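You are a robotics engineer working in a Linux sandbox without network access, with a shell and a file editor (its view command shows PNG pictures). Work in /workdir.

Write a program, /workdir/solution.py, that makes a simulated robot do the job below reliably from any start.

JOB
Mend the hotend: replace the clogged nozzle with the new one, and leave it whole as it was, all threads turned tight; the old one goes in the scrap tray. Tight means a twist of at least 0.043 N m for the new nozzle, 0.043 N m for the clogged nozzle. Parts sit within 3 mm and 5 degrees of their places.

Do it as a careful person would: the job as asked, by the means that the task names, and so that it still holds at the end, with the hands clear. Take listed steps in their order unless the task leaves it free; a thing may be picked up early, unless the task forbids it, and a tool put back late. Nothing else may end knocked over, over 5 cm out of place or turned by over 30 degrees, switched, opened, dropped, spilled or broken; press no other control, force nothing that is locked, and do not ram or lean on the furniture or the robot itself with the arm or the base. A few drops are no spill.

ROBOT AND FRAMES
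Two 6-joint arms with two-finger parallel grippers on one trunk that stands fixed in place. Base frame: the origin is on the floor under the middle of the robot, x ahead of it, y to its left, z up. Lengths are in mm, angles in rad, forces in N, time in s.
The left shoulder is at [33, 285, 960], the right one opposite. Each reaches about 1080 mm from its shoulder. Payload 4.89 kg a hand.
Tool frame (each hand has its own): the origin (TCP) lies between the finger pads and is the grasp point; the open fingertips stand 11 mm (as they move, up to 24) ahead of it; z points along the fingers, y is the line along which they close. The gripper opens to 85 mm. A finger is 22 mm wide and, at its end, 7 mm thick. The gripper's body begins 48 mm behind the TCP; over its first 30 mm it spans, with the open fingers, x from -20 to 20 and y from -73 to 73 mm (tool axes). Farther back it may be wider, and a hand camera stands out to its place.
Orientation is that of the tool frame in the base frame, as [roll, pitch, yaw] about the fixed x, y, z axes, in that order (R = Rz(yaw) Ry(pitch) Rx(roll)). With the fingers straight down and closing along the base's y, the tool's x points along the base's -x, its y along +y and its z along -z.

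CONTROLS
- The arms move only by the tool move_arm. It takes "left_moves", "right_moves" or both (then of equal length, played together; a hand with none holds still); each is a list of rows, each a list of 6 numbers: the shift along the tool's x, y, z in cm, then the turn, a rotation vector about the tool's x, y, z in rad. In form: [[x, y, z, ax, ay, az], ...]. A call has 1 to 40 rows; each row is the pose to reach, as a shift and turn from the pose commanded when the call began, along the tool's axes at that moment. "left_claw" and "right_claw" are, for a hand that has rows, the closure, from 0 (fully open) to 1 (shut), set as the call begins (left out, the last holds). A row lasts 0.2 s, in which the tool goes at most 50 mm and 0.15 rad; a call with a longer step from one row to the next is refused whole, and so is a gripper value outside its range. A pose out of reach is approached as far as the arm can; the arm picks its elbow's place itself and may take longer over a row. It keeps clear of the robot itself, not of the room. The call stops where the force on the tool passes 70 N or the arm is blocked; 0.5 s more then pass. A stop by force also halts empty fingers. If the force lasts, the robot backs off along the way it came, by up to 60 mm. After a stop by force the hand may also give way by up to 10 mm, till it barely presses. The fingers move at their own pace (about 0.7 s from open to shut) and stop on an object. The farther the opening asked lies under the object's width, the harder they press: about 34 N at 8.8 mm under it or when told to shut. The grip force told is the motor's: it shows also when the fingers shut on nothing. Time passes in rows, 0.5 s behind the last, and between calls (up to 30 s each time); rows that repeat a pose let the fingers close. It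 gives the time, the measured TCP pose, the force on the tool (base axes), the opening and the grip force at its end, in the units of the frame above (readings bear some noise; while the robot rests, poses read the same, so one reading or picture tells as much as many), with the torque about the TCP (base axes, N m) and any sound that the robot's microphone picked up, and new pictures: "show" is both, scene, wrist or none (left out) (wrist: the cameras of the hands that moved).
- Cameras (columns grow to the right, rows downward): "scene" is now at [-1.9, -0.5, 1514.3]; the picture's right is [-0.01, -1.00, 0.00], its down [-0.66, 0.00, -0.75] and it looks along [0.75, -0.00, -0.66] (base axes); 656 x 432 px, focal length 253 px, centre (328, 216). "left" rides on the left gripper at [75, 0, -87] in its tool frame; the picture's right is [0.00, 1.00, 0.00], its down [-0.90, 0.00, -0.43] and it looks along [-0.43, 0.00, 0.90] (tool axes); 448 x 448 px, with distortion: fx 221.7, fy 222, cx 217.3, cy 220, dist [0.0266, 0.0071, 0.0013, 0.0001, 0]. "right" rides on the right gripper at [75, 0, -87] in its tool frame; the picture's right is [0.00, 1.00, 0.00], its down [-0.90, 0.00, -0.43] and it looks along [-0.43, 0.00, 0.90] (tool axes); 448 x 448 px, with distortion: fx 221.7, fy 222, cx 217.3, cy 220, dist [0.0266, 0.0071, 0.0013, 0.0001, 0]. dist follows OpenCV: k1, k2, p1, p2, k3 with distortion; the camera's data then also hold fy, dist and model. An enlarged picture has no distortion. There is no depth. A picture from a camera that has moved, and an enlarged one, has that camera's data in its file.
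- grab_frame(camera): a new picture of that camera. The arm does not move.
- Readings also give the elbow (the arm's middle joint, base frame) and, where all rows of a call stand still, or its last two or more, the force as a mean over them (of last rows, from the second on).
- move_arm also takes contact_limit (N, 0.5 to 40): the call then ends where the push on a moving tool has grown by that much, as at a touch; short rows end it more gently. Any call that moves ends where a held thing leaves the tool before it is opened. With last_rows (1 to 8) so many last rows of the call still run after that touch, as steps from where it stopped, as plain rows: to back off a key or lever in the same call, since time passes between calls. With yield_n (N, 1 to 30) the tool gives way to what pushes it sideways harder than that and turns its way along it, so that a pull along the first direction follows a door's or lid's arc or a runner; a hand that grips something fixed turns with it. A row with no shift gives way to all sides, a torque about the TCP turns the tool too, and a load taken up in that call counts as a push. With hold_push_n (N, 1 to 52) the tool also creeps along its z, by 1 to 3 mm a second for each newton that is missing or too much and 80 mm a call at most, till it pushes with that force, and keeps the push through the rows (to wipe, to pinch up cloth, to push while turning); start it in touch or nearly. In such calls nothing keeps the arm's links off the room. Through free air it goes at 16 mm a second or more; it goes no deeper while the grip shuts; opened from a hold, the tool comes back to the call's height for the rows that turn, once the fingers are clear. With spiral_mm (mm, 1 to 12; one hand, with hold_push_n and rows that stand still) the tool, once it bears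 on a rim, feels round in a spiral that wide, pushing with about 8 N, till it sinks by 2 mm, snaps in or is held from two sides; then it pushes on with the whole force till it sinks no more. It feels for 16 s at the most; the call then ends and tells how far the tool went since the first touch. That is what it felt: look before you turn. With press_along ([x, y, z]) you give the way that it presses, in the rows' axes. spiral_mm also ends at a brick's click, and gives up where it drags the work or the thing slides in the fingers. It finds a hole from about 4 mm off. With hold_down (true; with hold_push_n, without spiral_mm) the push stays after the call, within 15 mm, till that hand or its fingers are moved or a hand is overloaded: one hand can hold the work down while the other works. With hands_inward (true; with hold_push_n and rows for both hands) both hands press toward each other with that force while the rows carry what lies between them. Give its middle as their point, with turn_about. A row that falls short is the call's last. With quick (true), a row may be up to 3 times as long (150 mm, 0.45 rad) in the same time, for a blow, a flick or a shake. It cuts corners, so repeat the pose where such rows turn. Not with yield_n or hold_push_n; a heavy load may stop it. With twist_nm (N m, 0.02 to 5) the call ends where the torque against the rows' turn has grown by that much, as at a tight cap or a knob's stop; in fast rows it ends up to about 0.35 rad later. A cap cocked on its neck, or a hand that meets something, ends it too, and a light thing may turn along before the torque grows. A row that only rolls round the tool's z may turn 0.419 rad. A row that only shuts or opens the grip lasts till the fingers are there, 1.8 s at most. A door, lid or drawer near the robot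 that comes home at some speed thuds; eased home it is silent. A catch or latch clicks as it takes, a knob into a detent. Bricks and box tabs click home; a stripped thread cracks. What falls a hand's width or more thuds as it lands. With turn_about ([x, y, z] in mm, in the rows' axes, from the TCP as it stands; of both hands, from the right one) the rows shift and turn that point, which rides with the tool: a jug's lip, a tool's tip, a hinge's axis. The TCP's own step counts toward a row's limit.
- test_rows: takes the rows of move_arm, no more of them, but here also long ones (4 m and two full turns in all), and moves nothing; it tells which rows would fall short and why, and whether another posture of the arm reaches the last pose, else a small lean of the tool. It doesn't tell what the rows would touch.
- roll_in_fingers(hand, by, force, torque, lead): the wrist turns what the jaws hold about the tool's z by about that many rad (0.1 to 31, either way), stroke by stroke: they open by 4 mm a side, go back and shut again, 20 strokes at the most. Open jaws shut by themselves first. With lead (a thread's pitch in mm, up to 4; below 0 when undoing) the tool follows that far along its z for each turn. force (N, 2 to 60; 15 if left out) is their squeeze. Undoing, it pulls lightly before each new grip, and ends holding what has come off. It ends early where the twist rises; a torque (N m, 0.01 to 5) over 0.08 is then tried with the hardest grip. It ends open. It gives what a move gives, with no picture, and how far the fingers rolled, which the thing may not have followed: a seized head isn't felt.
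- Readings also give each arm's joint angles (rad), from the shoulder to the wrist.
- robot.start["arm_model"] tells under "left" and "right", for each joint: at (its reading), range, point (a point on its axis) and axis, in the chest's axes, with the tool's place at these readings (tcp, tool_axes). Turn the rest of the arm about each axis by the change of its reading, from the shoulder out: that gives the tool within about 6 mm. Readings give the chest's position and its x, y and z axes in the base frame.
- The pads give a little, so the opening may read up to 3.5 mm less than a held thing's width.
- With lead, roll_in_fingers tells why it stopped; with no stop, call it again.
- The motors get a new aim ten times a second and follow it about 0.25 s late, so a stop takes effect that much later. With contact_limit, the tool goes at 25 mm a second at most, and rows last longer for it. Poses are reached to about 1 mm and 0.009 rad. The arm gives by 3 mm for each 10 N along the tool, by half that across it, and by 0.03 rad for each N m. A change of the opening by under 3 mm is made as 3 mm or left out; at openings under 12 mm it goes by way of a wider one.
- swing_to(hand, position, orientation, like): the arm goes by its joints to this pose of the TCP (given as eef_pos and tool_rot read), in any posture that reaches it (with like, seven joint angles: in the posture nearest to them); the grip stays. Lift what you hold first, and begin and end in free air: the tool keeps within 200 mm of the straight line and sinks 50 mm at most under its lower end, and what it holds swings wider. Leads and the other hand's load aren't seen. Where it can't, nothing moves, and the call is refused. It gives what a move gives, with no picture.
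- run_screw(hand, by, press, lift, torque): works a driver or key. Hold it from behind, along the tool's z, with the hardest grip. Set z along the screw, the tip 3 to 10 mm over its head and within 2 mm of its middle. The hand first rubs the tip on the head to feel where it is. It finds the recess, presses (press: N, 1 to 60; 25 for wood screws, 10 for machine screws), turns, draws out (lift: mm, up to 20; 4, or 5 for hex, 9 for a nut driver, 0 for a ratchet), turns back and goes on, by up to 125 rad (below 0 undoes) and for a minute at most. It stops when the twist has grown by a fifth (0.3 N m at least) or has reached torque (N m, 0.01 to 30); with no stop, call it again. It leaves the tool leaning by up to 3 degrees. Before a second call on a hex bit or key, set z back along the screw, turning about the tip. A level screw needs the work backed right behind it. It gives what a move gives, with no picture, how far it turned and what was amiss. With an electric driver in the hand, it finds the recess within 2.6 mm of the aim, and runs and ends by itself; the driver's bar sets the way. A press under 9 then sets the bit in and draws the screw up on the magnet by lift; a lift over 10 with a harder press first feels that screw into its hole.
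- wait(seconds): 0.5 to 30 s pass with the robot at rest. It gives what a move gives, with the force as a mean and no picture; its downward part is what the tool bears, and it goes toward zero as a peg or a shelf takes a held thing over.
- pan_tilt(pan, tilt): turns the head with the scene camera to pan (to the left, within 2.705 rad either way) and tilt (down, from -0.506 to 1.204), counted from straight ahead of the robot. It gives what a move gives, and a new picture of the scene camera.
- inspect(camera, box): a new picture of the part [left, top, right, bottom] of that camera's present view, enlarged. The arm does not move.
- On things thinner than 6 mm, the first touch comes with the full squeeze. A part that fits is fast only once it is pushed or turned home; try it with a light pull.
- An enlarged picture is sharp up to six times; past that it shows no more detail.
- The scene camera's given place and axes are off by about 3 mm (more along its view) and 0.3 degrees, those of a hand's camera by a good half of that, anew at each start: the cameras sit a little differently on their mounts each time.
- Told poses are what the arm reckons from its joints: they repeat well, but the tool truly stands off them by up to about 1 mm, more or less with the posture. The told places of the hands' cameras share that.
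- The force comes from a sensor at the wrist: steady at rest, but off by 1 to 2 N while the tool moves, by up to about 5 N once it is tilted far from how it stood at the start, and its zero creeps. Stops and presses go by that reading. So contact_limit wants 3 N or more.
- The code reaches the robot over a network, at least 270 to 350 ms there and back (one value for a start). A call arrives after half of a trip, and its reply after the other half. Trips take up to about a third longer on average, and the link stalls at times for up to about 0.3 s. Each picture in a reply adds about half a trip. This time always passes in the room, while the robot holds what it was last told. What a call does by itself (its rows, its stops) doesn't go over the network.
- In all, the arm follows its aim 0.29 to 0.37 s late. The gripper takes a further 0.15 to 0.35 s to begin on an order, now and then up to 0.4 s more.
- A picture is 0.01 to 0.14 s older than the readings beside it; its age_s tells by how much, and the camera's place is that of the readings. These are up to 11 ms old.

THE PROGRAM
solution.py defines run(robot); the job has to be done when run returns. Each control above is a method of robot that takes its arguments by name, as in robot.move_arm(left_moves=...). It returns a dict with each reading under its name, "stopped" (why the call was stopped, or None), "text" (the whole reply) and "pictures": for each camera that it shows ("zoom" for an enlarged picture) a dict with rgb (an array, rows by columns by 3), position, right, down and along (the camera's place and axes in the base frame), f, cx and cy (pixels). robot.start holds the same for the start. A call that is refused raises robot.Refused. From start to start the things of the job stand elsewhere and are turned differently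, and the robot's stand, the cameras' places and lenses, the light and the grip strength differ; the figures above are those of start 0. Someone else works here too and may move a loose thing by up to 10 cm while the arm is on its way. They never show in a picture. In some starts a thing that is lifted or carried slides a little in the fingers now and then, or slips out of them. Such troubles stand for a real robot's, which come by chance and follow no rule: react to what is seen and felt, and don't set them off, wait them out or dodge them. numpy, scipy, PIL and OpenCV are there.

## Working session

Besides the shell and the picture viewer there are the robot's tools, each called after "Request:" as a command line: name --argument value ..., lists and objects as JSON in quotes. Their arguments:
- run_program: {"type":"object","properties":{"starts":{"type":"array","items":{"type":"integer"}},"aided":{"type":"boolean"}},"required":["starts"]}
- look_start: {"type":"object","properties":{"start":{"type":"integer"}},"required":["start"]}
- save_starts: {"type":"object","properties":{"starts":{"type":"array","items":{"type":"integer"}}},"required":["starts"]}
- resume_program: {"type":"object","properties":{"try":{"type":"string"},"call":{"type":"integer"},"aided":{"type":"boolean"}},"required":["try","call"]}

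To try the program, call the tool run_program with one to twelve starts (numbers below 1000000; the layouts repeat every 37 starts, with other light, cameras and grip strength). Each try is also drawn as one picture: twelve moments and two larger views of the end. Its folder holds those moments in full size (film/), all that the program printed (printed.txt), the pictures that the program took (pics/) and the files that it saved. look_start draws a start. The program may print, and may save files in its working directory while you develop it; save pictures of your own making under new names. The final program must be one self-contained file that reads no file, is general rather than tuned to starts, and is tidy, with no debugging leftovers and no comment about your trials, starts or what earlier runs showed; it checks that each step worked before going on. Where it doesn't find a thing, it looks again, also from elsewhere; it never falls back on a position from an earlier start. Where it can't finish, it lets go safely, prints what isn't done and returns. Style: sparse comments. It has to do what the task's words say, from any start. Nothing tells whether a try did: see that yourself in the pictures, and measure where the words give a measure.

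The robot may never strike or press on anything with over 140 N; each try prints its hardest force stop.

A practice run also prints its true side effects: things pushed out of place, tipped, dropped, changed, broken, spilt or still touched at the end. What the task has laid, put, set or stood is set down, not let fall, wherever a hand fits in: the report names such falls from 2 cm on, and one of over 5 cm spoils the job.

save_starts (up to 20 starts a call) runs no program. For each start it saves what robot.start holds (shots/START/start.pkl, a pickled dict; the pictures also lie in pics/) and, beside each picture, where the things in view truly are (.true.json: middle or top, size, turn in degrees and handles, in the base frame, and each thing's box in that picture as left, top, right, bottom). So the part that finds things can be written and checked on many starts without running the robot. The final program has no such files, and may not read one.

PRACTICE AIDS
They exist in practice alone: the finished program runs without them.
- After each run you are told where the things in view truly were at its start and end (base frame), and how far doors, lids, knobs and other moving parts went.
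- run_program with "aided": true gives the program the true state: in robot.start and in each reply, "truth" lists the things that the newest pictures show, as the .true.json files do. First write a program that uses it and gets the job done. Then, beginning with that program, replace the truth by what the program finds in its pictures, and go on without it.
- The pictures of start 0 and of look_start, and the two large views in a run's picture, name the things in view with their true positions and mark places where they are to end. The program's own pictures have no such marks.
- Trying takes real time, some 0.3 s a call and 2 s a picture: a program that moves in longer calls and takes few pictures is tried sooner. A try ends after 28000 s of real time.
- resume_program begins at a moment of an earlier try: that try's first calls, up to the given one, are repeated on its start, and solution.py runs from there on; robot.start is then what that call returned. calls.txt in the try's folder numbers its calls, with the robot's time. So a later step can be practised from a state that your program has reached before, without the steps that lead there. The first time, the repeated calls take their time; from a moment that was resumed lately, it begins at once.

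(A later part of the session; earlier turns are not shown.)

Request:
run_program --starts '[0]' --aided true

```text
start 0: the program ran to its end; ended at 14 s after 10 calls; force stops 0; side effects: none; picture: runs/004_start0/film.png
truly, at the start (base frame, mm): new nozzle middle [859.0, 36.0, 746.0], turned 73.0 degrees; silicone sock middle [823.0, -52.0, 811.0], turned -90.0 degrees; scrap top [943.0, -156.0, 744.0], turned -92.0 degrees; brown mailer left front ear middle [704.0, -474.0, 741.0], turned to -0.0 degrees (shut 90.0, open 0.0); bearing pack middle [783.0, -302.0, 748.0], turned -6.0 degrees; brown mailer left inner wall middle [784.0, -400.0, 741.0], turned to 0.0 degrees (shut 90.0, open 0.0); brown mailer left wall top middle [784.0, -432.0, 741.0], turned to 0.0 degrees (shut 90.0, open 0.0); brown mailer left outer wall middle [784.0, -464.0, 741.0], turned to -0.0 degrees (shut 90.0, open 0.0); brown mailer front wall middle [703.0, -582.0, 741.0], turned to 0.0 degrees (shut 90.0, open 0.0)
truly, at the end (base frame, mm): new nozzle middle [859.0, 36.0, 746.0], turned 73.0 degrees; silicone sock middle [823.0, -52.0, 811.0], turned -90.0 degrees; clogged nozzle middle [823.0, -52.0, 807.0], turned -90.0 degrees; scrap top [943.0, -156.0, 744.0], turned -92.0 degrees; scrap tray middle [943.0, -156.0, 751.0], turned -92.0 degrees; bearing pack middle [783.0, -302.0, 748.0], turned -6.0 degrees; brown mailer left front ear middle [704.0, -474.0, 741.0], turned to -0.0 degrees (shut 90.0, open 0.0); brown mailer left inner wall middle [784.0, -400.0, 741.0], turned to 0.0 degrees (shut 90.0, open 0.0); brown mailer left wall top middle [784.0, -432.0, 741.0], turned to 0.0 degrees (shut 90.0, open 0.0); brown mailer left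 outer wall middle [784.0, -464.0, 741.0], turned to -0.0 degrees (shut 90.0, open 0.0); leaflet middle [1168.0, -121.0, 873.0], turned -79.0 degrees; brown mailer front wall middle [703.0, -582.0, 741.0], turned to 0.0 degrees (shut 90.0, open 0.0)
truly, parts that move: brown mailer left front ear turns from 90 (shut) to 0 (open) degrees: -0 at the start, -0 to -0 on the way, -0 at the end; brown mailer left inner wall turns from 90 (shut) to 0 (open) degrees: 0 at the start, 0 to 0 on the way, 0 at the end; brown mailer left wall top turns from 90 (shut) to 0 (open) degrees: 0 at the start, 0 to 0 on the way, 0 at the end; brown mailer left outer wall turns from 90 (shut) to 0 (open) degrees: -0 at the start, -0 to -0 on the way, -0 at the end; brown mailer front wall turns from 90 (shut) to 0 (open) degrees: 0 at the start, 0 to 0 on the way, 0 at the end
 -582.0, 741.0], 'moves': 'turns', 'axis': [0.0, 1.0, 0.0], 'pivot': [732.0, -582.0, 741.0], 'now': 0.0, 'shut_open': [90.0, 0.0]}]
t: 8.6
left_eef_pos: [862.6, -78.7, 962.3]
left_tool_rot: [-3.14, 0.704, -3.141]
left_contact_force: [0.7, -1.1, 0.2]
left_torque: [0.05, 0.13, 0.09]
left_opening: 85.3
left_grasp_force: 0.1
left_joint angles: [0.492, 0.967, 0.0, 0.902, 2.512, 1.88, 0.387]
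left_elbow: [365.0, 249.0, 1202.0]
right_eef_pos: [569.3, -354.9, 1065.2]
right_tool_rot: [3.141, 0.0, 3.142]
right_contact_force: [0.1, 0.0, 0.2]
right_torque: [0.0, 0.03, 0.0]
right_opening: 85.3
right_grasp_force: 0.0
right_joint angles: [-0.136, 0.026, 0.0, 1.744, 1.77, 1.571, -0.136]
right_elbow: [72.1, -414.9, 1385.0]
left joints allow a turn about the tool's z of: [3.316, -2.618]
chest position: [0.1, 0.1, 960.1]
chest axes: [[1.0, 0.0, 0.0], [0.0, 1.0, 0.0001], [0.0, -0.0001, 1.0]]
head pan, tilt: [-0.005, 0.723]
t: 10.6
left_eef_pos: [721.9, -40.9, 911.6]
left_tool_rot: [-3.131, 1.201, -3.136]
left_contact_force: [1.5, -1.8, 1.7]
left_torque: [-0.04, 0.33, 0.22]
left_opening: 85.3
left_grasp_force: 0.1
left_joint angles: [0.599, 0.916, 0.0, 1.567, 3.616, 2.119, 0.243]
left_elbow: [334.9, 224.0, 1219.0]
right_eef_pos: [569.3, -354.8, 1065.2]
right_tool_rot: [3.141, 0.0, 3.142]
right_contact_force: [0.4, -0.3, 0.3]
right_torque: [0.05, 0.07, 0.0]
right_opening: 85.3
right_grasp_force: 0.0
right_joint angles: [-0.136, 0.026, 0.0, 1.744, 1.77, 1.571, -0.136]
right_elbow: [72.1, -414.9, 1385.0]
left joints allow a turn about the tool's z of: [3.316, -2.793]
chest position: [0.1, 0.1, 960.1]
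chest axes: [[1.0, 0.0001, 0.0], [-0.0001, 1.0, 0.0001], [0.0, -0.0001, 1.0]]
head pan, tilt: [-0.005, 0.723]
t: 12.7
left_eef_pos: [762.4, -41.2, 881.9]
left_tool_rot: [-3.141, 0.501, -3.14]
left_contact_force: [0.4, -1.2, 0.3]
left_torque: [0.09, 0.11, 0.04]
left_opening: 85.3
left_grasp_force: 0.1
left_joint angles: [0.487, 0.81, 0.0, 1.304, 2.566, 1.798, 0.435]
left_elbow: [329.0, 270.0, 1253.0]
right_eef_pos: [569.4, -354.7, 1065.3]
right_tool_rot: [3.141, 0.0, 3.142]
right_contact_force: [0.4, 0.1, 0.3]
right_torque: [-0.01, 0.06, 0.0]
right_opening: 85.3
right_grasp_force: 0.2
right_joint angles: [-0.136, 0.026, 0.0, 1.744, 1.77, 1.571, -0.136]
right_elbow: [72.1, -414.9, 1385.0]
left joints allow a turn about the tool's z of: [3.491, -2.618]
chest position: [0.1, 0.2, 960.1]
chest axes: [[1.0, 0.0, 0.0], [0.0, 1.0, 0.0001], [0.0, -0.0001, 1.0]]
head pan, tilt: [-0.005, 0.723]
```

```bash
cd /workdir; ls -R runs/004_start0; cat runs/004_start0/calls.txt | cut -c1-300; cut -c1-600 runs/004_start0/printed.txt | head -60
```

```text
runs/004_start0:
calls.txt
film
film.png
pics
printed.txt
solution.py

runs/004_start0/film:
00_0s.png
01_0s.png
02_6s.png
03_6s.png
04_6s.png
05_6s.png
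06_13s.png
07_13s.png
08_13s.png
09_13s.png
10_14s.png
11_14s.png

runs/004_start0/pics:
000_left.json
000_left.png
000_right.json
000_right.png
000_scene.json
000_scene.png
001_zoom.json
001_zoom.png
002_zoom.json
002_zoom.png
004_left.json
004_left.png
005_left.json
005_left.png
007_zoom.json
007_zoom.png
008_left.json
008_left.png
009_left.json
009_left.png
010_left.json
010_left.png
012_zoom.json
012_zoom.png
1 0.2 s inspect
2 0.8 s inspect
3 3.7 s move_arm
4 4.1 s grab_frame
5 5.9 s move_arm
6 6.4 s inspect
7 8.6 s move_arm
8 10.6 s move_arm
9 12.7 s move_arm
10 13.2 s inspect
t: 3.7
left_eef_pos: [799.7, -20.3, 999.7]
left_tool_rot: [3.141, -0.002, 3.142]
left_contact_force: [0.8, -0.3, -0.4]
left_torque: [0.05, 0.12, -0.01]
left_opening: 85.3
left_grasp_force: 0.1
left_joint angles: [0.38, 1.026, 0.0, 0.387, 1.412, 1.571, 0.38]
left_elbow: [394.9, 277.9, 1179.9]
right_eef_pos: [569.4, -355.0, 1065.2]
right_tool_rot: [3.141, 0.0, 3.142]
right_contact_force: [0.4, 0.2, 0.3]
right_torque: [-0.03, 0.06, 0.0]
right_opening: 85.3
right_grasp_force: 0.1
right_joint angles: [-0.136, 0.026, 0.0, 1.744, 1.77, 1.571, -0.136]
right_elbow: [72.1, -414.9, 1385.0]
left joints allow a turn about the tool's z of: [3.316, -2.618]
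chest position: [0.2, 0.2, 960.1]
chest axes: [[1.0, -0.0001, -0.0001], [0.0001, 1.0, 0.0], [0.0001, 0.0, 1.0]]
head pan, tilt: [-0.005, 0.723]
[{'name': 'new nozzle', 'centre': [859.0, 36.0, 746.0], 'size': [13.0, 13.0, 38.0], 'yaw': 73.0, 'tilt': 90, 'foot_top_z': [740.0, 753.0]}, {'name': 'silicone sock', 'centre': [823.0, -52.0, 811.0], 'size': [27.0, 23.0, 21.0], 'yaw': -90.0, 'tilt': 0, 'foot_top_z': [801.0, 821.0]}, {'name': 'clogged nozzle', 'centre': [823.0, -52.0, 807.0], 'size': [13.0, 13.0, 38.0], 'yaw': -90.0, 'tilt': 0, 'foot_top_z': [788.0, 826.0]}, {'name': 'scrap', 'top': [943.0, -156.0, 744.0], 'size': [104.0, 79.0], 'yaw': -92.0}, {'name': 'scrap tray', 'centre': [943.0, -156.0, 751.0], 'size': [110.0, 85.0, 22.0], 
t: 5.9
left_eef_pos: [832.2, -41.0, 931.4]
left_tool_rot: [-3.14, 0.002, 3.142]
left_contact_force: [0.4, -0.1, 0.1]
left_torque: [0.02, 0.07, 0.01]
left_opening: 85.3
left_grasp_force: 0.1
left_joint angles: [0.389, 1.297, 0.0, 0.021, 1.319, 1.571, 0.389]
left_elbow: [436.1, 259.1, 1075.0]
left hand out of reach, approached as far as the arm can: row 3 (row 3: joint 3 at its end (1 is at the shoulder); short by 38.0 mm and 0.0 rad)
right_eef_pos: [569.3, -354.7, 1065.4]
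right_tool_rot: [3.141, 0.0, 3.142]
right_contact_force: [0.0, 0.5, 0.3]
right_torque: [-0.07, 0.01, -0.01]
right_opening: 85.3
right_grasp_force: 0.1
right_joint angles: [-0.136, 0.026, 0.0, 1.744, 1.77, 1.571, -0.136]
right_elbow: [72.1, -414.9, 1385.0]
left joints allow a turn about the tool's z of: [3.316, -2.618]
chest position: [0.0, 0.2, 960.1]
chest axes: [[1.0, 0.0, 0.0001], [0.0, 1.0, 0.0], [-0.0001, 0.0, 1.0]]
head pan, tilt: [-0.005, 0.723]
[{'name': 'new nozzle', 'centre': [859.0, 36.0, 746.0], 'size': [13.0, 13.0, 38.0], 'yaw': 73.0, 'tilt': 90, 'foot_top_z': [740.0, 753.0]}, {'name': 'silicone sock', 'centre': [823.0, -52.0, 811.0], 'size': [27.0, 23.0, 21.0], 'yaw': -90.0, 'tilt': 0, 'foot_top_z': [801.0, 821.0]}, {'name': 'clogged nozzle', 'centre': [823.0, -52.0, 807.0], 'size': [13.0, 13.0, 38.0], 'yaw': -90.0, 'tilt': 0, 'foot_top_z': [788.0, 826.0]}, {'name': 'scrap', 'top': [943.0, -156.0, 744.0], 'size': [104.0, 79.0], 'yaw': -92.0}, {'name': 'scrap tray', 'centre': [943.0, -156.0, 751.0], 'size': [110.0, 85.0, 22.0], 
t: 8.6
left_eef_pos: [862.6, -78.7, 962.3]
left_tool_rot: [-3.14, 0.704, -3.141]
left_contact_force: [0.7, -1.1, 0.2]
left_torque: [0.05, 0.13, 0.09]
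left_opening: 85.3
left_grasp_force: 0.1
left_joint angles: [0.492, 0.967, 0.0, 0.902, 2.512, 1.88, 0.387]
left_elbow: [365.0, 249.0, 1202.0]
right_eef_pos: [569.3, -354.9, 1065.2]
right_tool_rot: [3.141, 0.0, 3.142]
right_contact_force: [0.1, 0.0, 0.2]
right_torque: [0.0, 0.03, 0.0]
right_opening: 85.3
right_grasp_force: 0.0
```

View /workdir/runs/004_start0/film.png

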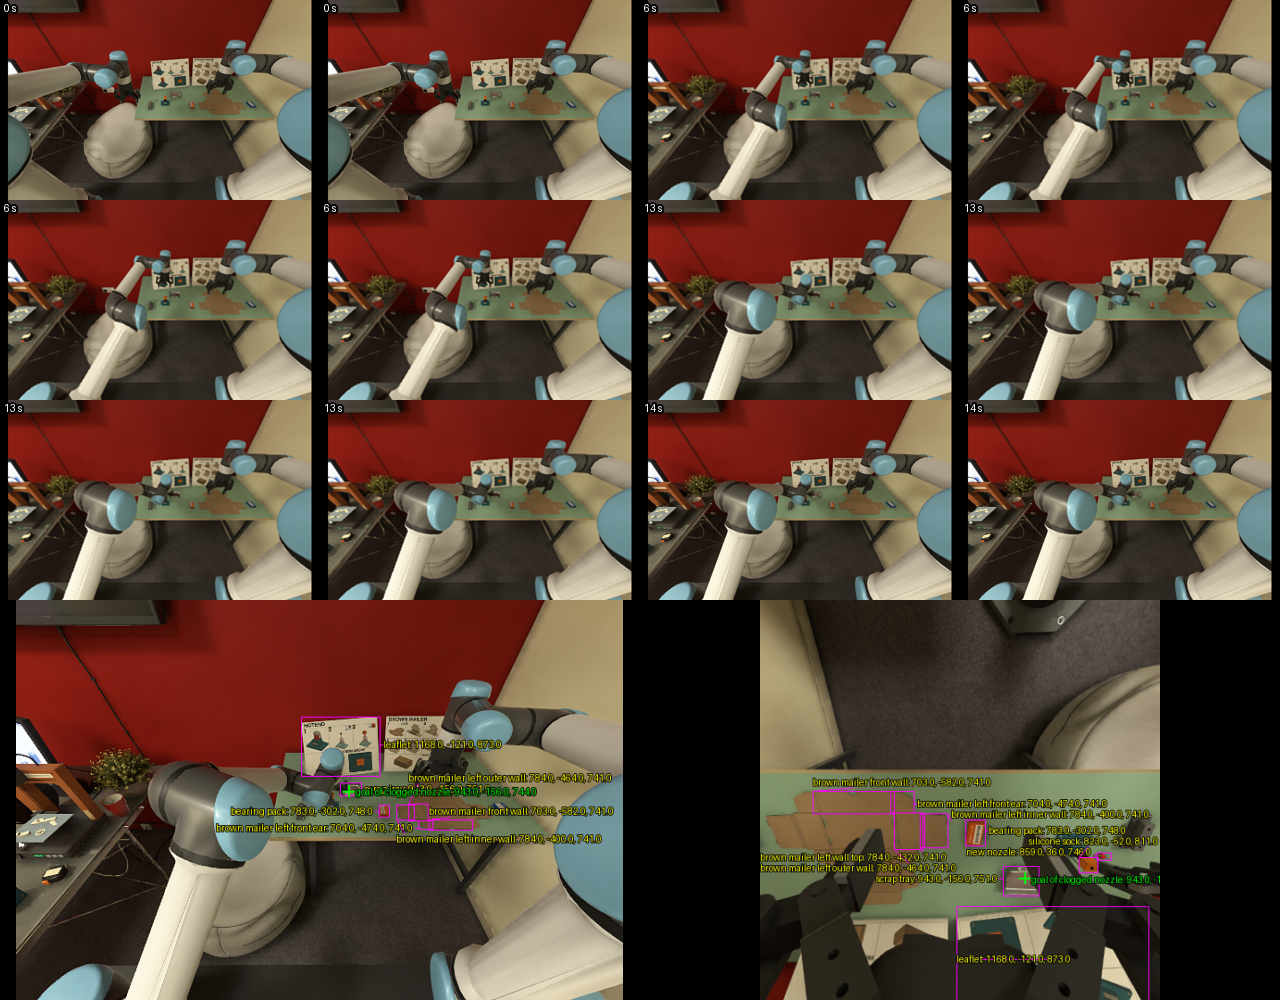

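View /workdir/runs/004_start0/pics/001_zoom.png

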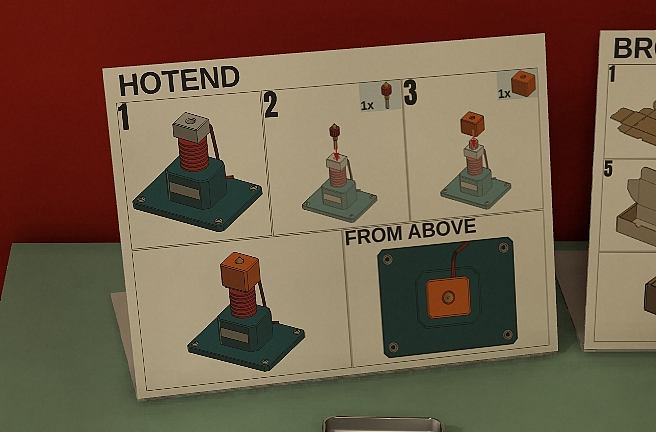

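View /workdir/runs/004_start0/pics/002_zoom.png

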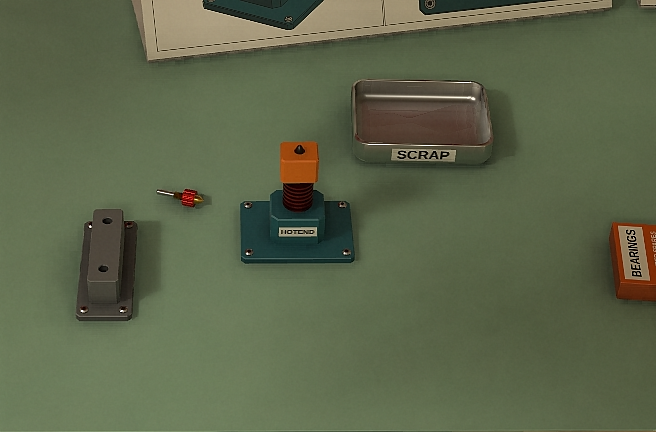

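View /workdir/runs/004_start0/pics/005_left.png

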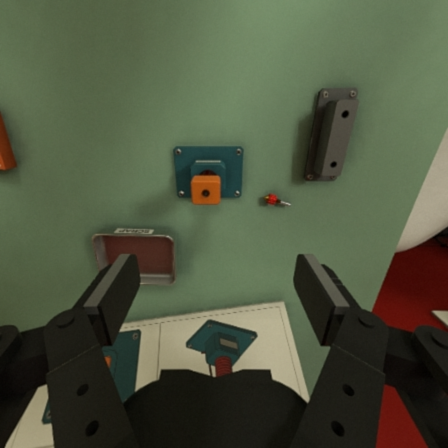

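View /workdir/runs/004_start0/pics/007_zoom.png

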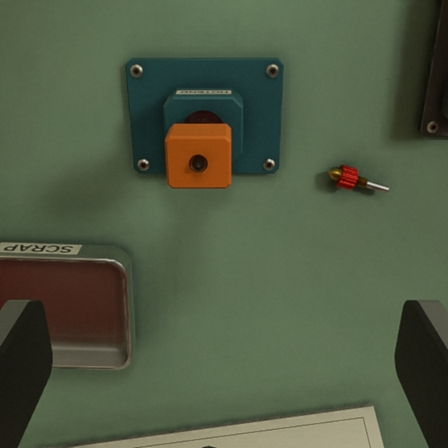

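View /workdir/runs/004_start0/pics/012_zoom.png

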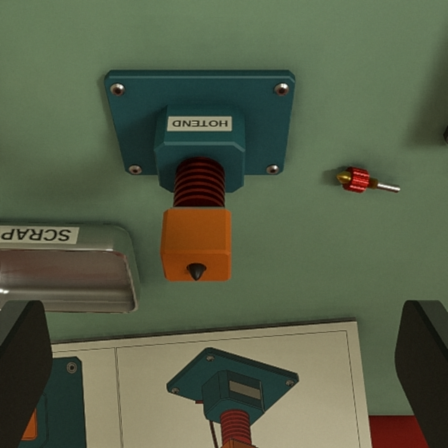

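```bash
cd /workdir; cat > lib0.py <<'E'
import numpy as np, cv2
from scipy.spatial.transform import Rotation as Rot
from PIL import Image
np.set_printoptions(precision=2, suppress=True, linewidth=150)

def down(yaw=0.0):
    return Rot.from_euler('z', yaw).as_matrix() @ np.diag([-1.0, 1.0, -1.0])
def rv(v): return Rot.from_rotvec(v).as_matrix()

class Arm:
    def __init__(s, robot, side):
        s.r, s.side = robot, side
        s.take(robot.start)
    def take(s, rep):
        s.rep = rep
        s.p = np.array(rep[s.side+'_eef_pos'], float)
        s.R = Rot.from_euler('xyz', rep[s.side+'_tool_rot']).as_matrix()
        s.f = np.array(rep[s.side+'_contact_force']); s.tq=np.array(rep[s.side+'_torque'])
        s.open = rep[s.side+'_opening']; s.gf=rep[s.side+'_grasp_force']
        return rep
    def log(s,tag=''):
        t=[l for l in s.rep['text'].split('\n') if not l.startswith(('t:','left_','right_','chest','head pan')) and 'joints allow' not in l]
        print(tag,'t',s.rep['t'],s.p,np.round(s.rep[s.side+'_tool_rot'],3),'F',s.f,'T',s.tq,'open',s.open,s.gf,s.rep['stopped'],t)
    def go(s, p=None, R=None, claw=None, step=45, astep=0.14, hold=0, tag='', **kw):
        p = s.p if p is None else np.array(p, float); R = s.R if R is None else R
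        d = s.R.T @ (p - s.p); w = Rot.from_matrix(s.R.T @ R).as_rotvec()
        n = max(1, int(np.ceil(max(np.linalg.norm(d)/step, np.linalg.norm(w)/astep))))
        rows = [list(map(float, np.r_[d*k/n/10, w*k/n])) for k in range(1, n+1)]
        rows += [rows[-1]]*hold
        a = {s.side+'_moves': rows}
        if claw is not None: a[s.side+'_claw'] = claw
        rep = s.take(s.r.move_arm(**a, **kw)); s.log(tag)
        return rep
    def by(s,d,**kw): return s.go(s.p+np.array(d,float),**kw)
    def zoom(s,P,half=40):
        c=s.p+s.R@np.array([75,0,-87.]); M=s.R@np.array([[0,1,0],[-.903,0,-.43],[-.43,0,.903]]).T
        v=M.T@(np.array(P,float)-c); u=217.3+221.7*v[0]/v[2]; w=220+222*v[1]/v[2]
        u=np.clip(u,half,448-half); w=np.clip(w,half,448-half)
        return s.r.inspect(camera=s.side,box=[int(u-half),int(w-half),int(u+half),int(w+half)])
def truth(rep):
    for t in rep.get('truth',[]):
        if 'mailer' in t['name'] or 'bearing' in t['name'] or 'leaf' in t['name']: continue
        print('   T',t['name'],t.get('centre',t.get('top')),t.get('size'),t.get('yaw'),t.get('tilt'),t.get('foot_top_z'))
E
cat lib0.py > solution.py; cat >> solution.py <<'E'
def run(robot):
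    L=Arm(robot,'left'); A=Arm(robot,'right')
    print(list(robot.start.keys()))
    H=np.array([823,-52,811.])
    A.go([823,-52,900],down())
    r=A.zoom(H,40); print({k:v for k,v in r['pictures']['zoom'].items() if k!='rgb'}); print(list(r.keys()))
    A.go([823,-52,850],down(),claw=0.4,show='wrist')
    A.zoom(H,60)
    A.go([823,-52,824],down(),show='wrist')
    A.go(claw=0.72,hold=3,show='wrist')
    for k in range(8):
        r=A.by([0,0,3],show='wrist' if k%3==0 else 'none'); truth(r)
    r=A.by([0,0,30],show='both'); truth(r)
    A.zoom(H,60)
    A.go([760,-150,860])
    A.go([760,-150,775])
    r=A.go([760,-150,755],step=2,contact_limit=3,show='wrist'); truth(r)
    A.go(claw=0.4,hold=3)
    r=A.by([0,0,40],show='wrist'); truth(r)
    A.go([760,-150,870])
    A.go([823,-52,850],down())
    r=A.zoom(H,40); truth(r)
    A.go([770,-52,840],rv([0,-0.7,0])@down())
    r=A.zoom(H,60); truth(r)
E
```

```text
(no output)
```

Request:
run_program --starts '[0]' --aided true

```text
start 0: the program ran to its end; ended at 39 s after 26 calls; force stops 0; side effects: none; picture: runs/005_start0/film.png
truly, at the start (base frame, mm): new nozzle middle [859.0, 36.0, 746.0], turned 73.0 degrees; silicone sock middle [823.0, -52.0, 811.0], turned -90.0 degrees; scrap top [943.0, -156.0, 744.0], turned -92.0 degrees; brown mailer left front ear middle [704.0, -474.0, 741.0], turned to -0.0 degrees (shut 90.0, open 0.0); bearing pack middle [783.0, -302.0, 748.0], turned -6.0 degrees; brown mailer left inner wall middle [784.0, -400.0, 741.0], turned to 0.0 degrees (shut 90.0, open 0.0); brown mailer left wall top middle [784.0, -432.0, 741.0], turned to 0.0 degrees (shut 90.0, open 0.0); brown mailer left outer wall middle [784.0, -464.0, 741.0], turned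 to -0.0 degrees (shut 90.0, open 0.0); brown mailer front wall middle [703.0, -582.0, 741.0], turned to 0.0 degrees (shut 90.0, open 0.0)
truly, at the end (base frame, mm): new nozzle middle [859.0, 36.0, 746.0], turned 73.0 degrees; silicone sock middle [760.0, -150.0, 750.0], turned -90.0 degrees; clogged nozzle middle [823.0, -52.0, 807.0], turned -90.0 degrees; scrap top [943.0, -156.0, 744.0], turned -92.0 degrees; scrap tray middle [943.0, -156.0, 751.0], turned -92.0 degrees; bearing pack middle [783.0, -302.0, 748.0], turned -6.0 degrees; leaflet middle [1168.0, -121.0, 873.0], turned -79.0 degrees
truly, parts that move: brown mailer left front ear turns from 90 (shut) to 0 (open) degrees: -0 at the start, -0 to -0 on the way, -0 at the end; brown mailer left inner wall turns from 90 (shut) to 0 (open) degrees: 0 at the start, 0 to 0 on the way, 0 at the end; brown mailer left wall top turns from 90 (shut) to 0 (open) degrees: 0 at the start, 0 to 0 on the way, 0 at the end; brown mailer left outer wall turns from 90 (shut) to 0 (open) degrees: -0 at the start, -0 to -0 on the way, -0 at the end; brown mailer front wall turns from 90 (shut) to 0 (open) degrees: 0 at the start, 0 to 0 on the way, 0 at the end; brown mailer left back ear turns from 90 (shut) to 0 (open) degrees: 0 at the start, 0 to 0 on the way, 0 at the end
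14] F [0.5 0.3 0.7] T [-0.06  0.06  0.01] open 26.9 10.0 stopped in row 9 (right hand): the force on the tool changed by as much as was asked; the commanded pose now lies on the row's line, as far along as the tool got ["stopped in row 9 (right hand): the force on the tool changed by as much as was asked; the commanded pose now lies on the row's line, as far along as the tool got"]
   T new nozzle [859.0, 36.0, 746.0] [13.0, 13.0, 38.0] 73.0 90 [740.0, 753.0]
   T silicone sock [760.0, -150.0, 750.0] [27.0, 23.0, 21.0] -90.0 0 [740.0, 761.0]
   T clogged nozzle [823.0, -52.0, 807.0] [13.0, 13.0, 38.0] -90.0 0 [788.0, 826.0]
   T scrap [943.0, -156.0, 744.0] [104.0, 79.0] -92.0 None None
   T scrap tray [943.0, -156.0, 751.0] [110.0, 85.0, 22.0] -92.0 0 [740.0, 762.0]
 t 30.7 [ 760.1 -149.9  764.1] [3.14 0.   3.14] F [0.  0.1 0.2] T [-0.01  0.01  0.01] open 51.7 0.1 None []
 t 31.9 [ 759.5 -149.7  803.5] [3.14 0.   3.14] F [-0.1  0.5 -0.1] T [-0.08  0.   -0.02] open 51.7 0.1 None []
   T new nozzle [859.0, 36.0, 746.0] [13.0, 13.0, 38.0] 73.0 90 [740.0, 753.0]
   T silicone sock [760.0, -150.0, 750.0] [27.0, 23.0, 21.0] -90.0 0 [740.0, 761.0]
   T clogged nozzle [823.0, -52.0, 807.0] [13.0, 13.0, 38.0] -90.0 0 [788.0, 826.0]
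   T scrap [943.0, -156.0, 744.0] [104.0, 79.0] -92.0 None None
   T scrap tray [943.0, -156.0, 751.0] [110.0, 85.0, 22.0] -92.0 0 [740.0, 762.0]
 t 33.5 [ 760.2 -150.9  870. ] [3.14 0.   3.14] F [-0.2  1.  -0.3] T [-0.13 -0.03 -0.02] open 51.7 0.1 None []
 t 35.1 [822.2 -51.2 850.5] [-3.14 -0.    3.14] F [0.2 0.3 0. ] T [-0.04  0.03  0.  ] open 51.7 0.1 None []
   T new nozzle [859.0, 36.0, 746.0] [13.0, 13.0, 38.0] 73.0 90 [740.0, 753.0]
   T silicone sock [760.0, -150.0, 750.0] [27.0, 23.0, 21.0] -90.0 0 [740.0, 761.0]
   T clogged nozzle [823.0, -52.0, 807.0] [13.0, 13.0, 38.0] -90.0 0 [788.0, 826.0]
   T scrap [943.0, -156.0, 744.0] [104.0, 79.0] -92.0 None None
   T scrap tray [943.0, -156.0, 751.0] [110.0, 85.0, 22.0] -92.0 0 [740.0, 762.0]
 t 37.9 [770.5 -52.1 839.8] [3.13 0.7  3.14] F [0.  1.9 0.9] T [-0.18  0.19 -0.24] open 51.7 0.0 None []
   T new nozzle [859.0, 36.0, 746.0] [13.0, 13.0, 38.0] 73.0 90 [740.0, 753.0]
   T silicone sock [760.0, -150.0, 750.0] [27.0, 23.0, 21.0] -90.0 0 [740.0, 761.0]
   T clogged nozzle [823.0, -52.0, 807.0] [13.0, 13.0, 38.0] -90.0 0 [788.0, 826.0]
   T scrap [943.0, -156.0, 744.0] [104.0, 79.0] -92.0 None None
   T scrap tray [943.0, -156.0, 751.0] [110.0, 85.0, 22.0] -92.0 0 [740.0, 762.0]
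```

```bash
cd /workdir; grep -v '   T s\?c\|   T new' runs/005_start0/printed.txt | cut -c1-400 | head -32; cat > mont.py <<'E'
import sys,glob
from PIL import Image, ImageDraw
def mont(files,out,cols=4,size=None):
    ims=[Image.open(f).convert('RGB') for f in files]
    if size: ims=[i.resize((size,int(i.height*size/i.width)),Image.LANCZOS) for i in ims]
    w=max(i.width for i in ims);h=max(i.height for i in ims)
    rows=(len(ims)+cols-1)//cols
    M=Image.new('RGB',(w*min(cols,len(ims)),h*rows))
    for k,(i,f) in enumerate(zip(ims,files)):
        ImageDraw.Draw(i).text((3,3),'/'.join(f.split('/')[-3::2]),fill=(255,255,0))
        M.paste(i,(w*(k%cols),h*(k//cols)))
    M.save(out)
if __name__=='__main__':
    mont(sys.argv[4:],sys.argv[1],int(sys.argv[2]),int(sys.argv[3]) or None)
E
ls runs/005_start0/pics/*.png | xargs -n1 basename | tr '\n' ' '; python3 mont.py /tmp/m.png 4 400 $(ls runs/005_start0/pics/*.png | grep -v '000_\|scene')
```

```text
['stopped', 'text', 't', 'left_eef_pos', 'left_tool_rot', 'left_contact_force', 'left_torque', 'left_opening', 'left_grasp_force', 'left_joint angles', 'left_elbow', 'right_eef_pos', 'right_tool_rot', 'right_contact_force', 'right_torque', 'right_opening', 'right_grasp_force', 'right_joint angles', 'right_elbow', 'chest position', 'chest axes', 'head pan, tilt', 'truth', 'pictures', 'arm_model']
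 t 3.0 [822.4 -52.1 899.6] [-3.14 -0.    3.14] F [-0.2  0.1  0.6] T [-0.02 -0.03  0.01] open 85.3 0.0 None []
{'position': array([747.1, -52.2, 987.9]), 'right': array([-0.,  1., -0.]), 'down': array([0.9 , 0.  , 0.43]), 'along': array([ 0.43, -0.  , -0.9 ]), 'f': 1242.2, 'cx': 225.7, 'cy': 274.1, 'age_s': 0.071}
['stopped', 'text', '5.60 times; it has an f, cx and cy of its own', 'truth', 'pictures']
 t 5.6 [823.9 -51.9 849.8] [3.14 0.   3.14] F [0.2 0.3 0.7] T [-0.04  0.03  0.01] open 51.2 0.0 None []
 t 7.5 [823.  -51.8 824.8] [3.14 0.   3.14] F [-0.2 -0.1 -0.2] T [ 0.01 -0.02  0.  ] open 51.2 0.1 None []
 t 10.0 [822.9 -52.  824.7] [3.14 0.   3.14] F [-0.8 -0.2  2.7] T [-0.02 -0.1   0.02] open 26.9 10.0 None []
 t 11.4 [822.8 -52.  827. ] [-3.14  0.    3.14] F [-0.3 -0.3 -0.4] T [ 0.03 -0.05 -0.01] open 26.9 10.1 None ['heard: pop']
   T silicone sock [823.0, -52.0, 813.0] [27.0, 23.0, 21.0] -90.0 0 [803.0, 824.0]
 t 12.8 [822.9 -51.7 830.7] [3.14 0.   3.14] F [ 0.   0.  -0.2] T [ 0.    0.01 -0.01] open 26.9 9.8 None []
   T silicone sock [823.0, -52.0, 817.0] [27.0, 23.0, 21.0] -90.0 0 [807.0, 827.0]
 t 14.0 [822.7 -52.  833.3] [3.14 0.   3.14] F [0.4 0.2 0. ] T [-0.04  0.04 -0.02] open 26.9 10.1 None []
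   T silicone sock [823.0, -52.0, 820.0] [27.0, 23.0, 21.0] -90.0 0 [809.0, 830.0]
 t 15.2 [822.6 -52.1 836.4] [3.14 0.   3.14] F [-0.2  0.1 -0.2] T [-0.02 -0.02 -0.02] open 26.9 9.6 None []
   T silicone sock [823.0, -52.0, 823.0] [27.0, 23.0, 21.0] -90.0 0 [812.0, 833.0]
 t 16.6 [822.6 -52.  839.3] [3.14 0.   3.14] F [-0.3  0.4 -0.2] T [-0.07 -0.04 -0.01] open 26.9 9.6 None []
   T silicone sock [823.0, -52.0, 826.0] [27.0, 23.0, 21.0] -90.0 0 [816.0, 836.0]
 t 17.9 [822.7 -52.2 842.5] [3.14 0.   3.14] F [-0.2  0.3 -0.6] T [-0.05 -0.02 -0.02] open 26.9 9.3 None []
   T silicone sock [823.0, -52.0, 829.0] [27.0, 23.0, 21.0] -90.0 0 [819.0, 839.0]
 t 19.1 [822.9 -52.  845.2] [3.14 0.   3.14] F [-0.1  0.1 -0.4] T [-0.02  0.   -0.03] open 26.9 9.7 None []
   T silicone sock [823.0, -52.0, 832.0] [27.0, 23.0, 21.0] -90.0 0 [822.0, 842.0]
 t 20.4 [822.6 -51.9 848.5] [3.14 0.   3.14] F [-0.3  0.5 -0.5] T [-0.07 -0.06 -0.01] open 26.9 10.1 None []
   T silicone sock [823.0, -52.0, 835.0] [27.0, 23.0, 21.0] -90.0 0 [825.0, 845.0]
 t 21.6 [822.7 -52.  878.6] [3.14 0.   3.14] F [0.  0.5 0.1] T [-0.09  0.   -0.02] open 26.9 9.4 None []
   T silicone sock [823.0, -52.0, 865.0] [27.0, 23.0, 21.0] -90.0 0 [855.0, 875.0]
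 t 24.2 [ 759.7 -150.1  859.5] [3.14 0.   3.14] F [0.3 0.5 0.1] T [-0.08  0.06 -0.01] open 26.9 9.3 None []
 t 25.6 [ 760.3 -149.7  775.1] [-3.14 -0.    3.14] F [0.3 0.6 0.5] T [-0.08  0.04  0.  ] open 26.9 10.1 None []
 t 28.3 [ 760.1 -149.9  764. ] [-3.14  0.    3.14] F [0.5 0.3 0.7] T [-0.06  0.06  0.01] open 26.9 10.0 stopped in row 9 (right hand): the force on the tool changed by as much as was asked; the commanded pose now lies on the row's line, as far along as the tool got ["stopped in row 9 (right hand): the force on the tool changed by as much as was asked; the commanded pose now lies on the row's line,
   T silicone sock [760.0, -150.0, 750.0] [27.0, 23.0, 21.0] -90.0 0 [740.0, 761.0]
 t 30.7 [ 760.1 -149.9  764.1] [3.14 0.   3.14] F [0.  0.1 0.2] T [-0.01  0.01  0.01] open 51.7 0.1 None []
 t 31.9 [ 759.5 -149.7  803.5] [3.14 0.   3.14] F [-0.1  0.5 -0.1] T [-0.08  0.   -0.02] open 51.7 0.1 None []
   T silicone sock [760.0, -150.0, 750.0] [27.0, 23.0, 21.0] -90.0 0 [740.0, 761.0]
000_left.png 000_right.png 000_scene.png 002_zoom.png 003_right.png 005_zoom.png 006_right.png 007_right.png 008_right.png 012_right.png 016_right.png 018_right.png 018_scene.png 019_zoom.png 022_right.png 025_right.png 029_zoom.png 031_zoom.png 
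```

View /tmp/m.png

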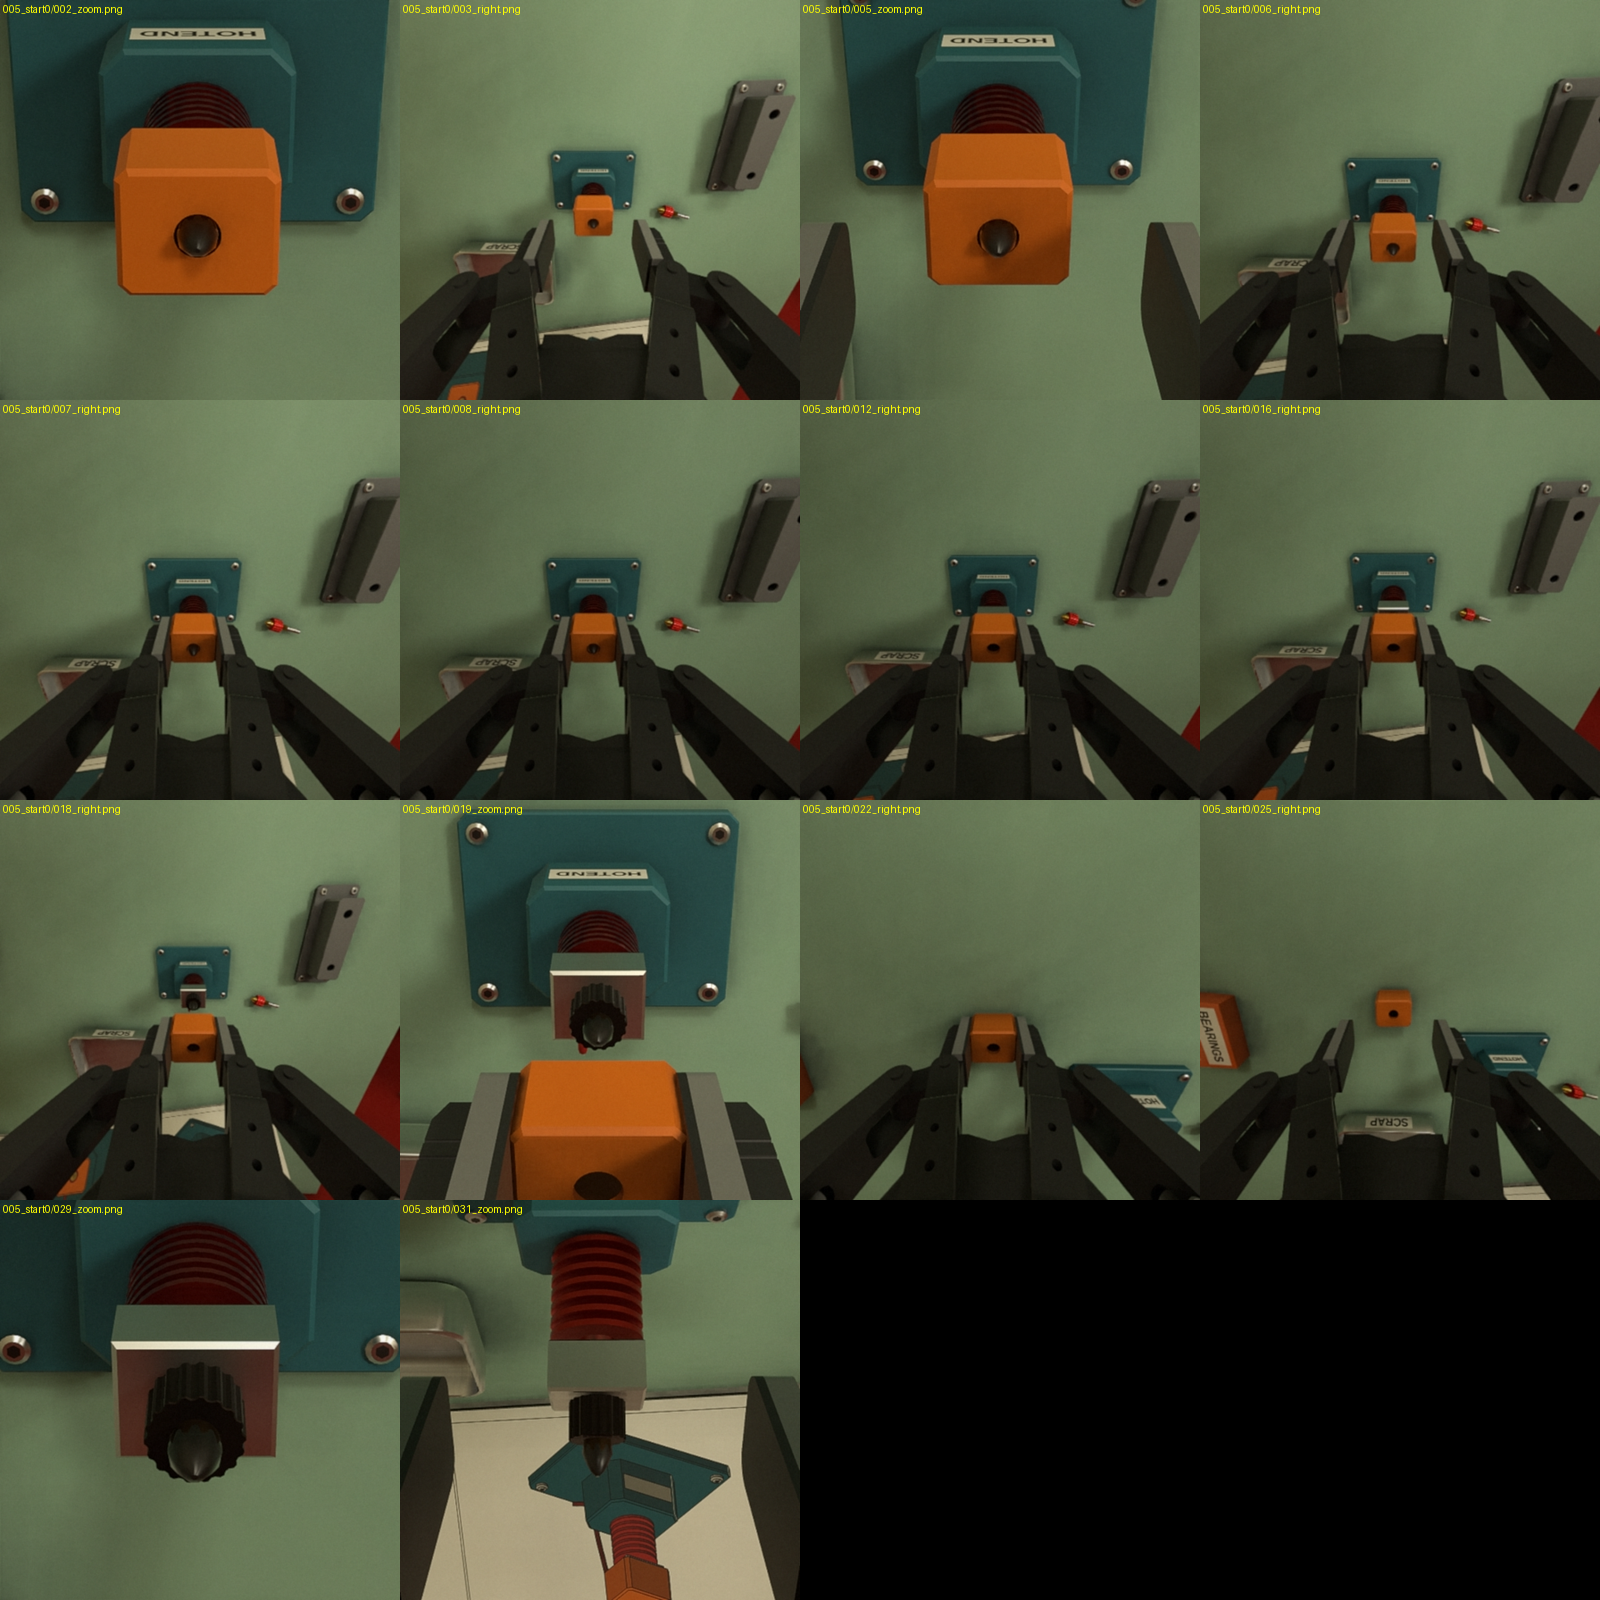

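```bash
cd /workdir; tail -8 runs/005_start0/calls.txt; cat lib0.py > solution.py; cat >> solution.py <<'E'
def run(robot):
    L=Arm(robot,'left'); A=Arm(robot,'right')
    H=np.array([823,-52,811.])
    A.go([770,-52,870],down())
    A.go([720,-52,790],down())
    for c in (1.0,0.85,0.76,0.68,0.5):
        A.go([720,-52,770],down(),claw=c,hold=3)
        A.by([0,0,-14],step=0.7,contact_limit=3,tag='touch')
    A.go([720,-52,870],down(),claw=0.7)
    A.go([823,-52,870],down())
    A.go([823,-52,834],down(),hold=2)
    A.zoom(H,45)
    r=A.take(robot.roll_in_fingers(hand='right',by=-3,force=20,lead=-1.0)); A.log('roll')
    r=A.zoom(H,45); truth(r)
    r=A.take(robot.roll_in_fingers(hand='right',by=-12,force=20,lead=-1.0)); A.log('roll')
    r=A.zoom(H,45); truth(r)
    r=A.take(robot.roll_in_fingers(hand='right',by=-12,force=20,lead=-1.0)); A.log('roll')
    r=A.zoom(H,45); truth(r)
E
```

```text
19 28.3 s move_arm
20 30.7 s move_arm
21 31.9 s move_arm
22 33.5 s move_arm
23 35.1 s move_arm
24 35.4 s inspect
25 37.9 s move_arm
26 38.2 s inspect
```

Request:
resume_program --try "runs/005_start0" --call 26 --aided true

```text
start 0: the program ran to its end; ended at 217 s after 22 calls; force stops 0; side effects: nz old is still touched; picture: runs/006_start0/film.png
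truly, at the start (base frame, mm): new nozzle middle [859.0, 36.0, 746.0], turned 73.0 degrees; silicone sock middle [823.0, -52.0, 811.0], turned -90.0 degrees; scrap top [943.0, -156.0, 744.0], turned -92.0 degrees; brown mailer left front ear middle [704.0, -474.0, 741.0], turned to -0.0 degrees (shut 90.0, open 0.0); bearing pack middle [783.0, -302.0, 748.0], turned -6.0 degrees; brown mailer left inner wall middle [784.0, -400.0, 741.0], turned to 0.0 degrees (shut 90.0, open 0.0); brown mailer left wall top middle [784.0, -432.0, 741.0], turned to 0.0 degrees (shut 90.0, open 0.0); brown mailer left outer wall middle [784.0, -464.0, 741.0], turned to -0.0 degrees (shut 90.0, open 0.0); brown mailer front wall middle [703.0, -582.0, 741.0], turned to 0.0 degrees (shut 90.0, open 0.0)
truly, at the end (base frame, mm): new nozzle middle [859.0, 36.0, 746.0], turned 73.0 degrees; silicone sock middle [760.0, -150.0, 750.0], turned -90.0 degrees; clogged nozzle middle [823.0, -52.0, 816.0], turned 19.0 degrees; scrap top [943.0, -156.0, 744.0], turned -92.0 degrees; scrap tray middle [943.0, -156.0, 751.0], turned -92.0 degrees; bearing pack middle [783.0, -302.0, 748.0], turned -6.0 degrees; leaflet middle [1168.0, -121.0, 873.0], turned -79.0 degrees
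truly, parts that move: brown mailer left front ear turns from 90 (shut) to 0 (open) degrees: -0 at the start, -0 to -0 on the way, -0 at the end; brown mailer left inner wall turns from 90 (shut) to 0 (open) degrees: 0 at the start, 0 to 0 on the way, 0 at the end; brown mailer left wall top turns from 90 (shut) to 0 (open) degrees: 0 at the start, 0 to 0 on the way, 0 at the end; brown mailer left outer wall turns from 90 (shut) to 0 (open) degrees: -0 at the start, -0 to -0 on the way, -0 at the end; brown mailer front wall turns from 90 (shut) to 0 (open) degrees: 0 at the start, 0 to 0 on the way, 0 at the end; brown mailer left back ear turns from 90 (shut) to 0 (open) degrees: 0 at the start, 0 to 0 on the way, 0 at the end; brown mailer left lid wing turns from 90 (shut) to 0 (open) degrees: 0 at the start, 0 to 0 on the way, 0 at the end; brown mailer back wall turns from 90 (shut) to 0 (open) degrees: -0 at the start, -0 to -0 on the way, -0 at the end

touch t 69.6 [719.9 -52.2 762.1] [ 3.14 -0.   -3.14] F [0.  0.6 0.5] T [-0.09 -0.02  0.01] open 42.8 0.1 stopped in row 17 (right hand): the force on the tool changed by as much as was asked; the commanded pose now lies on the row's line, as far along as the tool got ["stopped in row 17 (right hand): the force on the tool changed by as much as was asked; the commanded pose now lies on the row's line, as far along as the tool got"]
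 t 71.8 [719.4 -52.3 869.9] [3.14 0.   3.14] F [-0.1  0.6 -1.3] T [-0.1   0.   -0.01] open 26.0 0.1 None []
 t 73.5 [822.9 -51.6 869.7] [ 3.14 -0.   -3.14] F [-0.1  0.4 -0.3] T [-0.07 -0.02 -0.01] open 26.0 0.1 None []
 t 75.0 [823.3 -52.4 833.8] [ 3.14  0.   -3.14] F [ 0.3  0.2 -0.3] T [-0.05  0.03  0.01] open 26.0 0.1 None []
roll t 99.0 [823.2 -51.5 834.6] [ 3.14  0.   -2.23] F [ 0.6 -0.1 -0.6] T [0.01 0.08 0.  ] open 19.5 0.0 None ['fingers rolled: -3.002', 'strokes: 3']
   T new nozzle [859.0, 36.0, 746.0] [13.0, 13.0, 38.0] 73.0 90 [740.0, 753.0]
   T silicone sock [760.0, -150.0, 750.0] [27.0, 23.0, 21.0] -90.0 0 [740.0, 761.0]
   T clogged nozzle [823.0, -52.0, 807.0] [13.0, 13.0, 38.0] 81.0 0 [789.0, 826.0]
   T scrap [943.0, -156.0, 744.0] [104.0, 79.0] -92.0 None None
   T scrap tray [943.0, -156.0, 751.0] [110.0, 85.0, 22.0] -92.0 0 [740.0, 762.0]
roll t 165.2 [823.  -52.  836.4] [ 3.13  0.01 -2.8 ] F [ 0.4  0.4 -0.6] T [-0.06  0.06  0.  ] open 19.5 0.0 None ['fingers rolled: -12.008', 'strokes: 6']
   T new nozzle [859.0, 36.0, 746.0] [13.0, 13.0, 38.0] 73.0 90 [740.0, 753.0]
   T silicone sock [760.0, -150.0, 750.0] [27.0, 23.0, 21.0] -90.0 0 [740.0, 761.0]
   T clogged nozzle [823.0, -52.0, 809.0] [13.0, 13.0, 38.0] 49.0 0 [790.0, 828.0]
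   T scrap [943.0, -156.0, 744.0] [104.0, 79.0] -92.0 None None
   T scrap tray [943.0, -156.0, 751.0] [110.0, 85.0, 22.0] -92.0 0 [740.0, 762.0]
roll t 216.2 [822.2 -52.1 843.2] [-3.13  0.   -0.24] F [ 0.2  0.5 -0.4] T [-0.08  0.01 -0.01] open 12.8 33.6 it has come off its thread and is still held ['fingers rolled: -12.008', 'strokes: 5', 'stopped: it has come off its thread and is still held']
   T new nozzle [859.0, 36.0, 746.0] [13.0, 13.0, 38.0] 73.0 90 [740.0, 753.0]
   T silicone sock [760.0, -150.0, 750.0] [27.0, 23.0, 21.0] -90.0 0 [740.0, 761.0]
   T clogged nozzle [823.0, -52.0, 816.0] [13.0, 13.0, 38.0] 19.0 1 [797.0, 835.0]
   T scrap [943.0, -156.0, 744.0] [104.0, 79.0] -92.0 None None
   T scrap tray [943.0, -156.0, 751.0] [110.0, 85.0, 22.0] -92.0 0 [740.0, 762.0]
```

```bash
cd /workdir; grep touch runs/006_start0/printed.txt | cut -c1-130;  python3 mont.py /tmp/m.png 4 400 $(ls runs/006_start0/pics/*zoom.png | tail -4)
```

```text
touch t 48.2 [720.  -52.2 764. ] [-3.14 -0.01 -3.14] F [0.  0.6 0.9] T [-0.08 -0.04  0.  ] open 0.0 27.2 stopped in row 13 (right 
touch t 53.4 [720.2 -52.1 764.1] [-3.14 -0.01 -3.14] F [0.5 0.3 0.5] T [-0.06  0.05 -0.01] open 12.8 0.0 stopped in row 12 (right 
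touch t 58.3 [719.9 -52.4 763.7] [-3.14  0.    3.14] F [0.3 0.7 0.7] T [-0.1   0.01  0.  ] open 20.8 0.2 stopped in row 12 (right 
touch t 63.5 [720.  -51.5 763.4] [-3.14  0.    3.14] F [0.4 0.2 0.9] T [-0.02  0.05  0.01] open 26.9 0.0 stopped in row 12 (right 
touch t 69.6 [719.9 -52.2 762.1] [ 3.14 -0.   -3.14] F [0.  0.6 0.5] T [-0.09 -0.02  0.01] open 42.8 0.1 stopped in row 17 (right 
```

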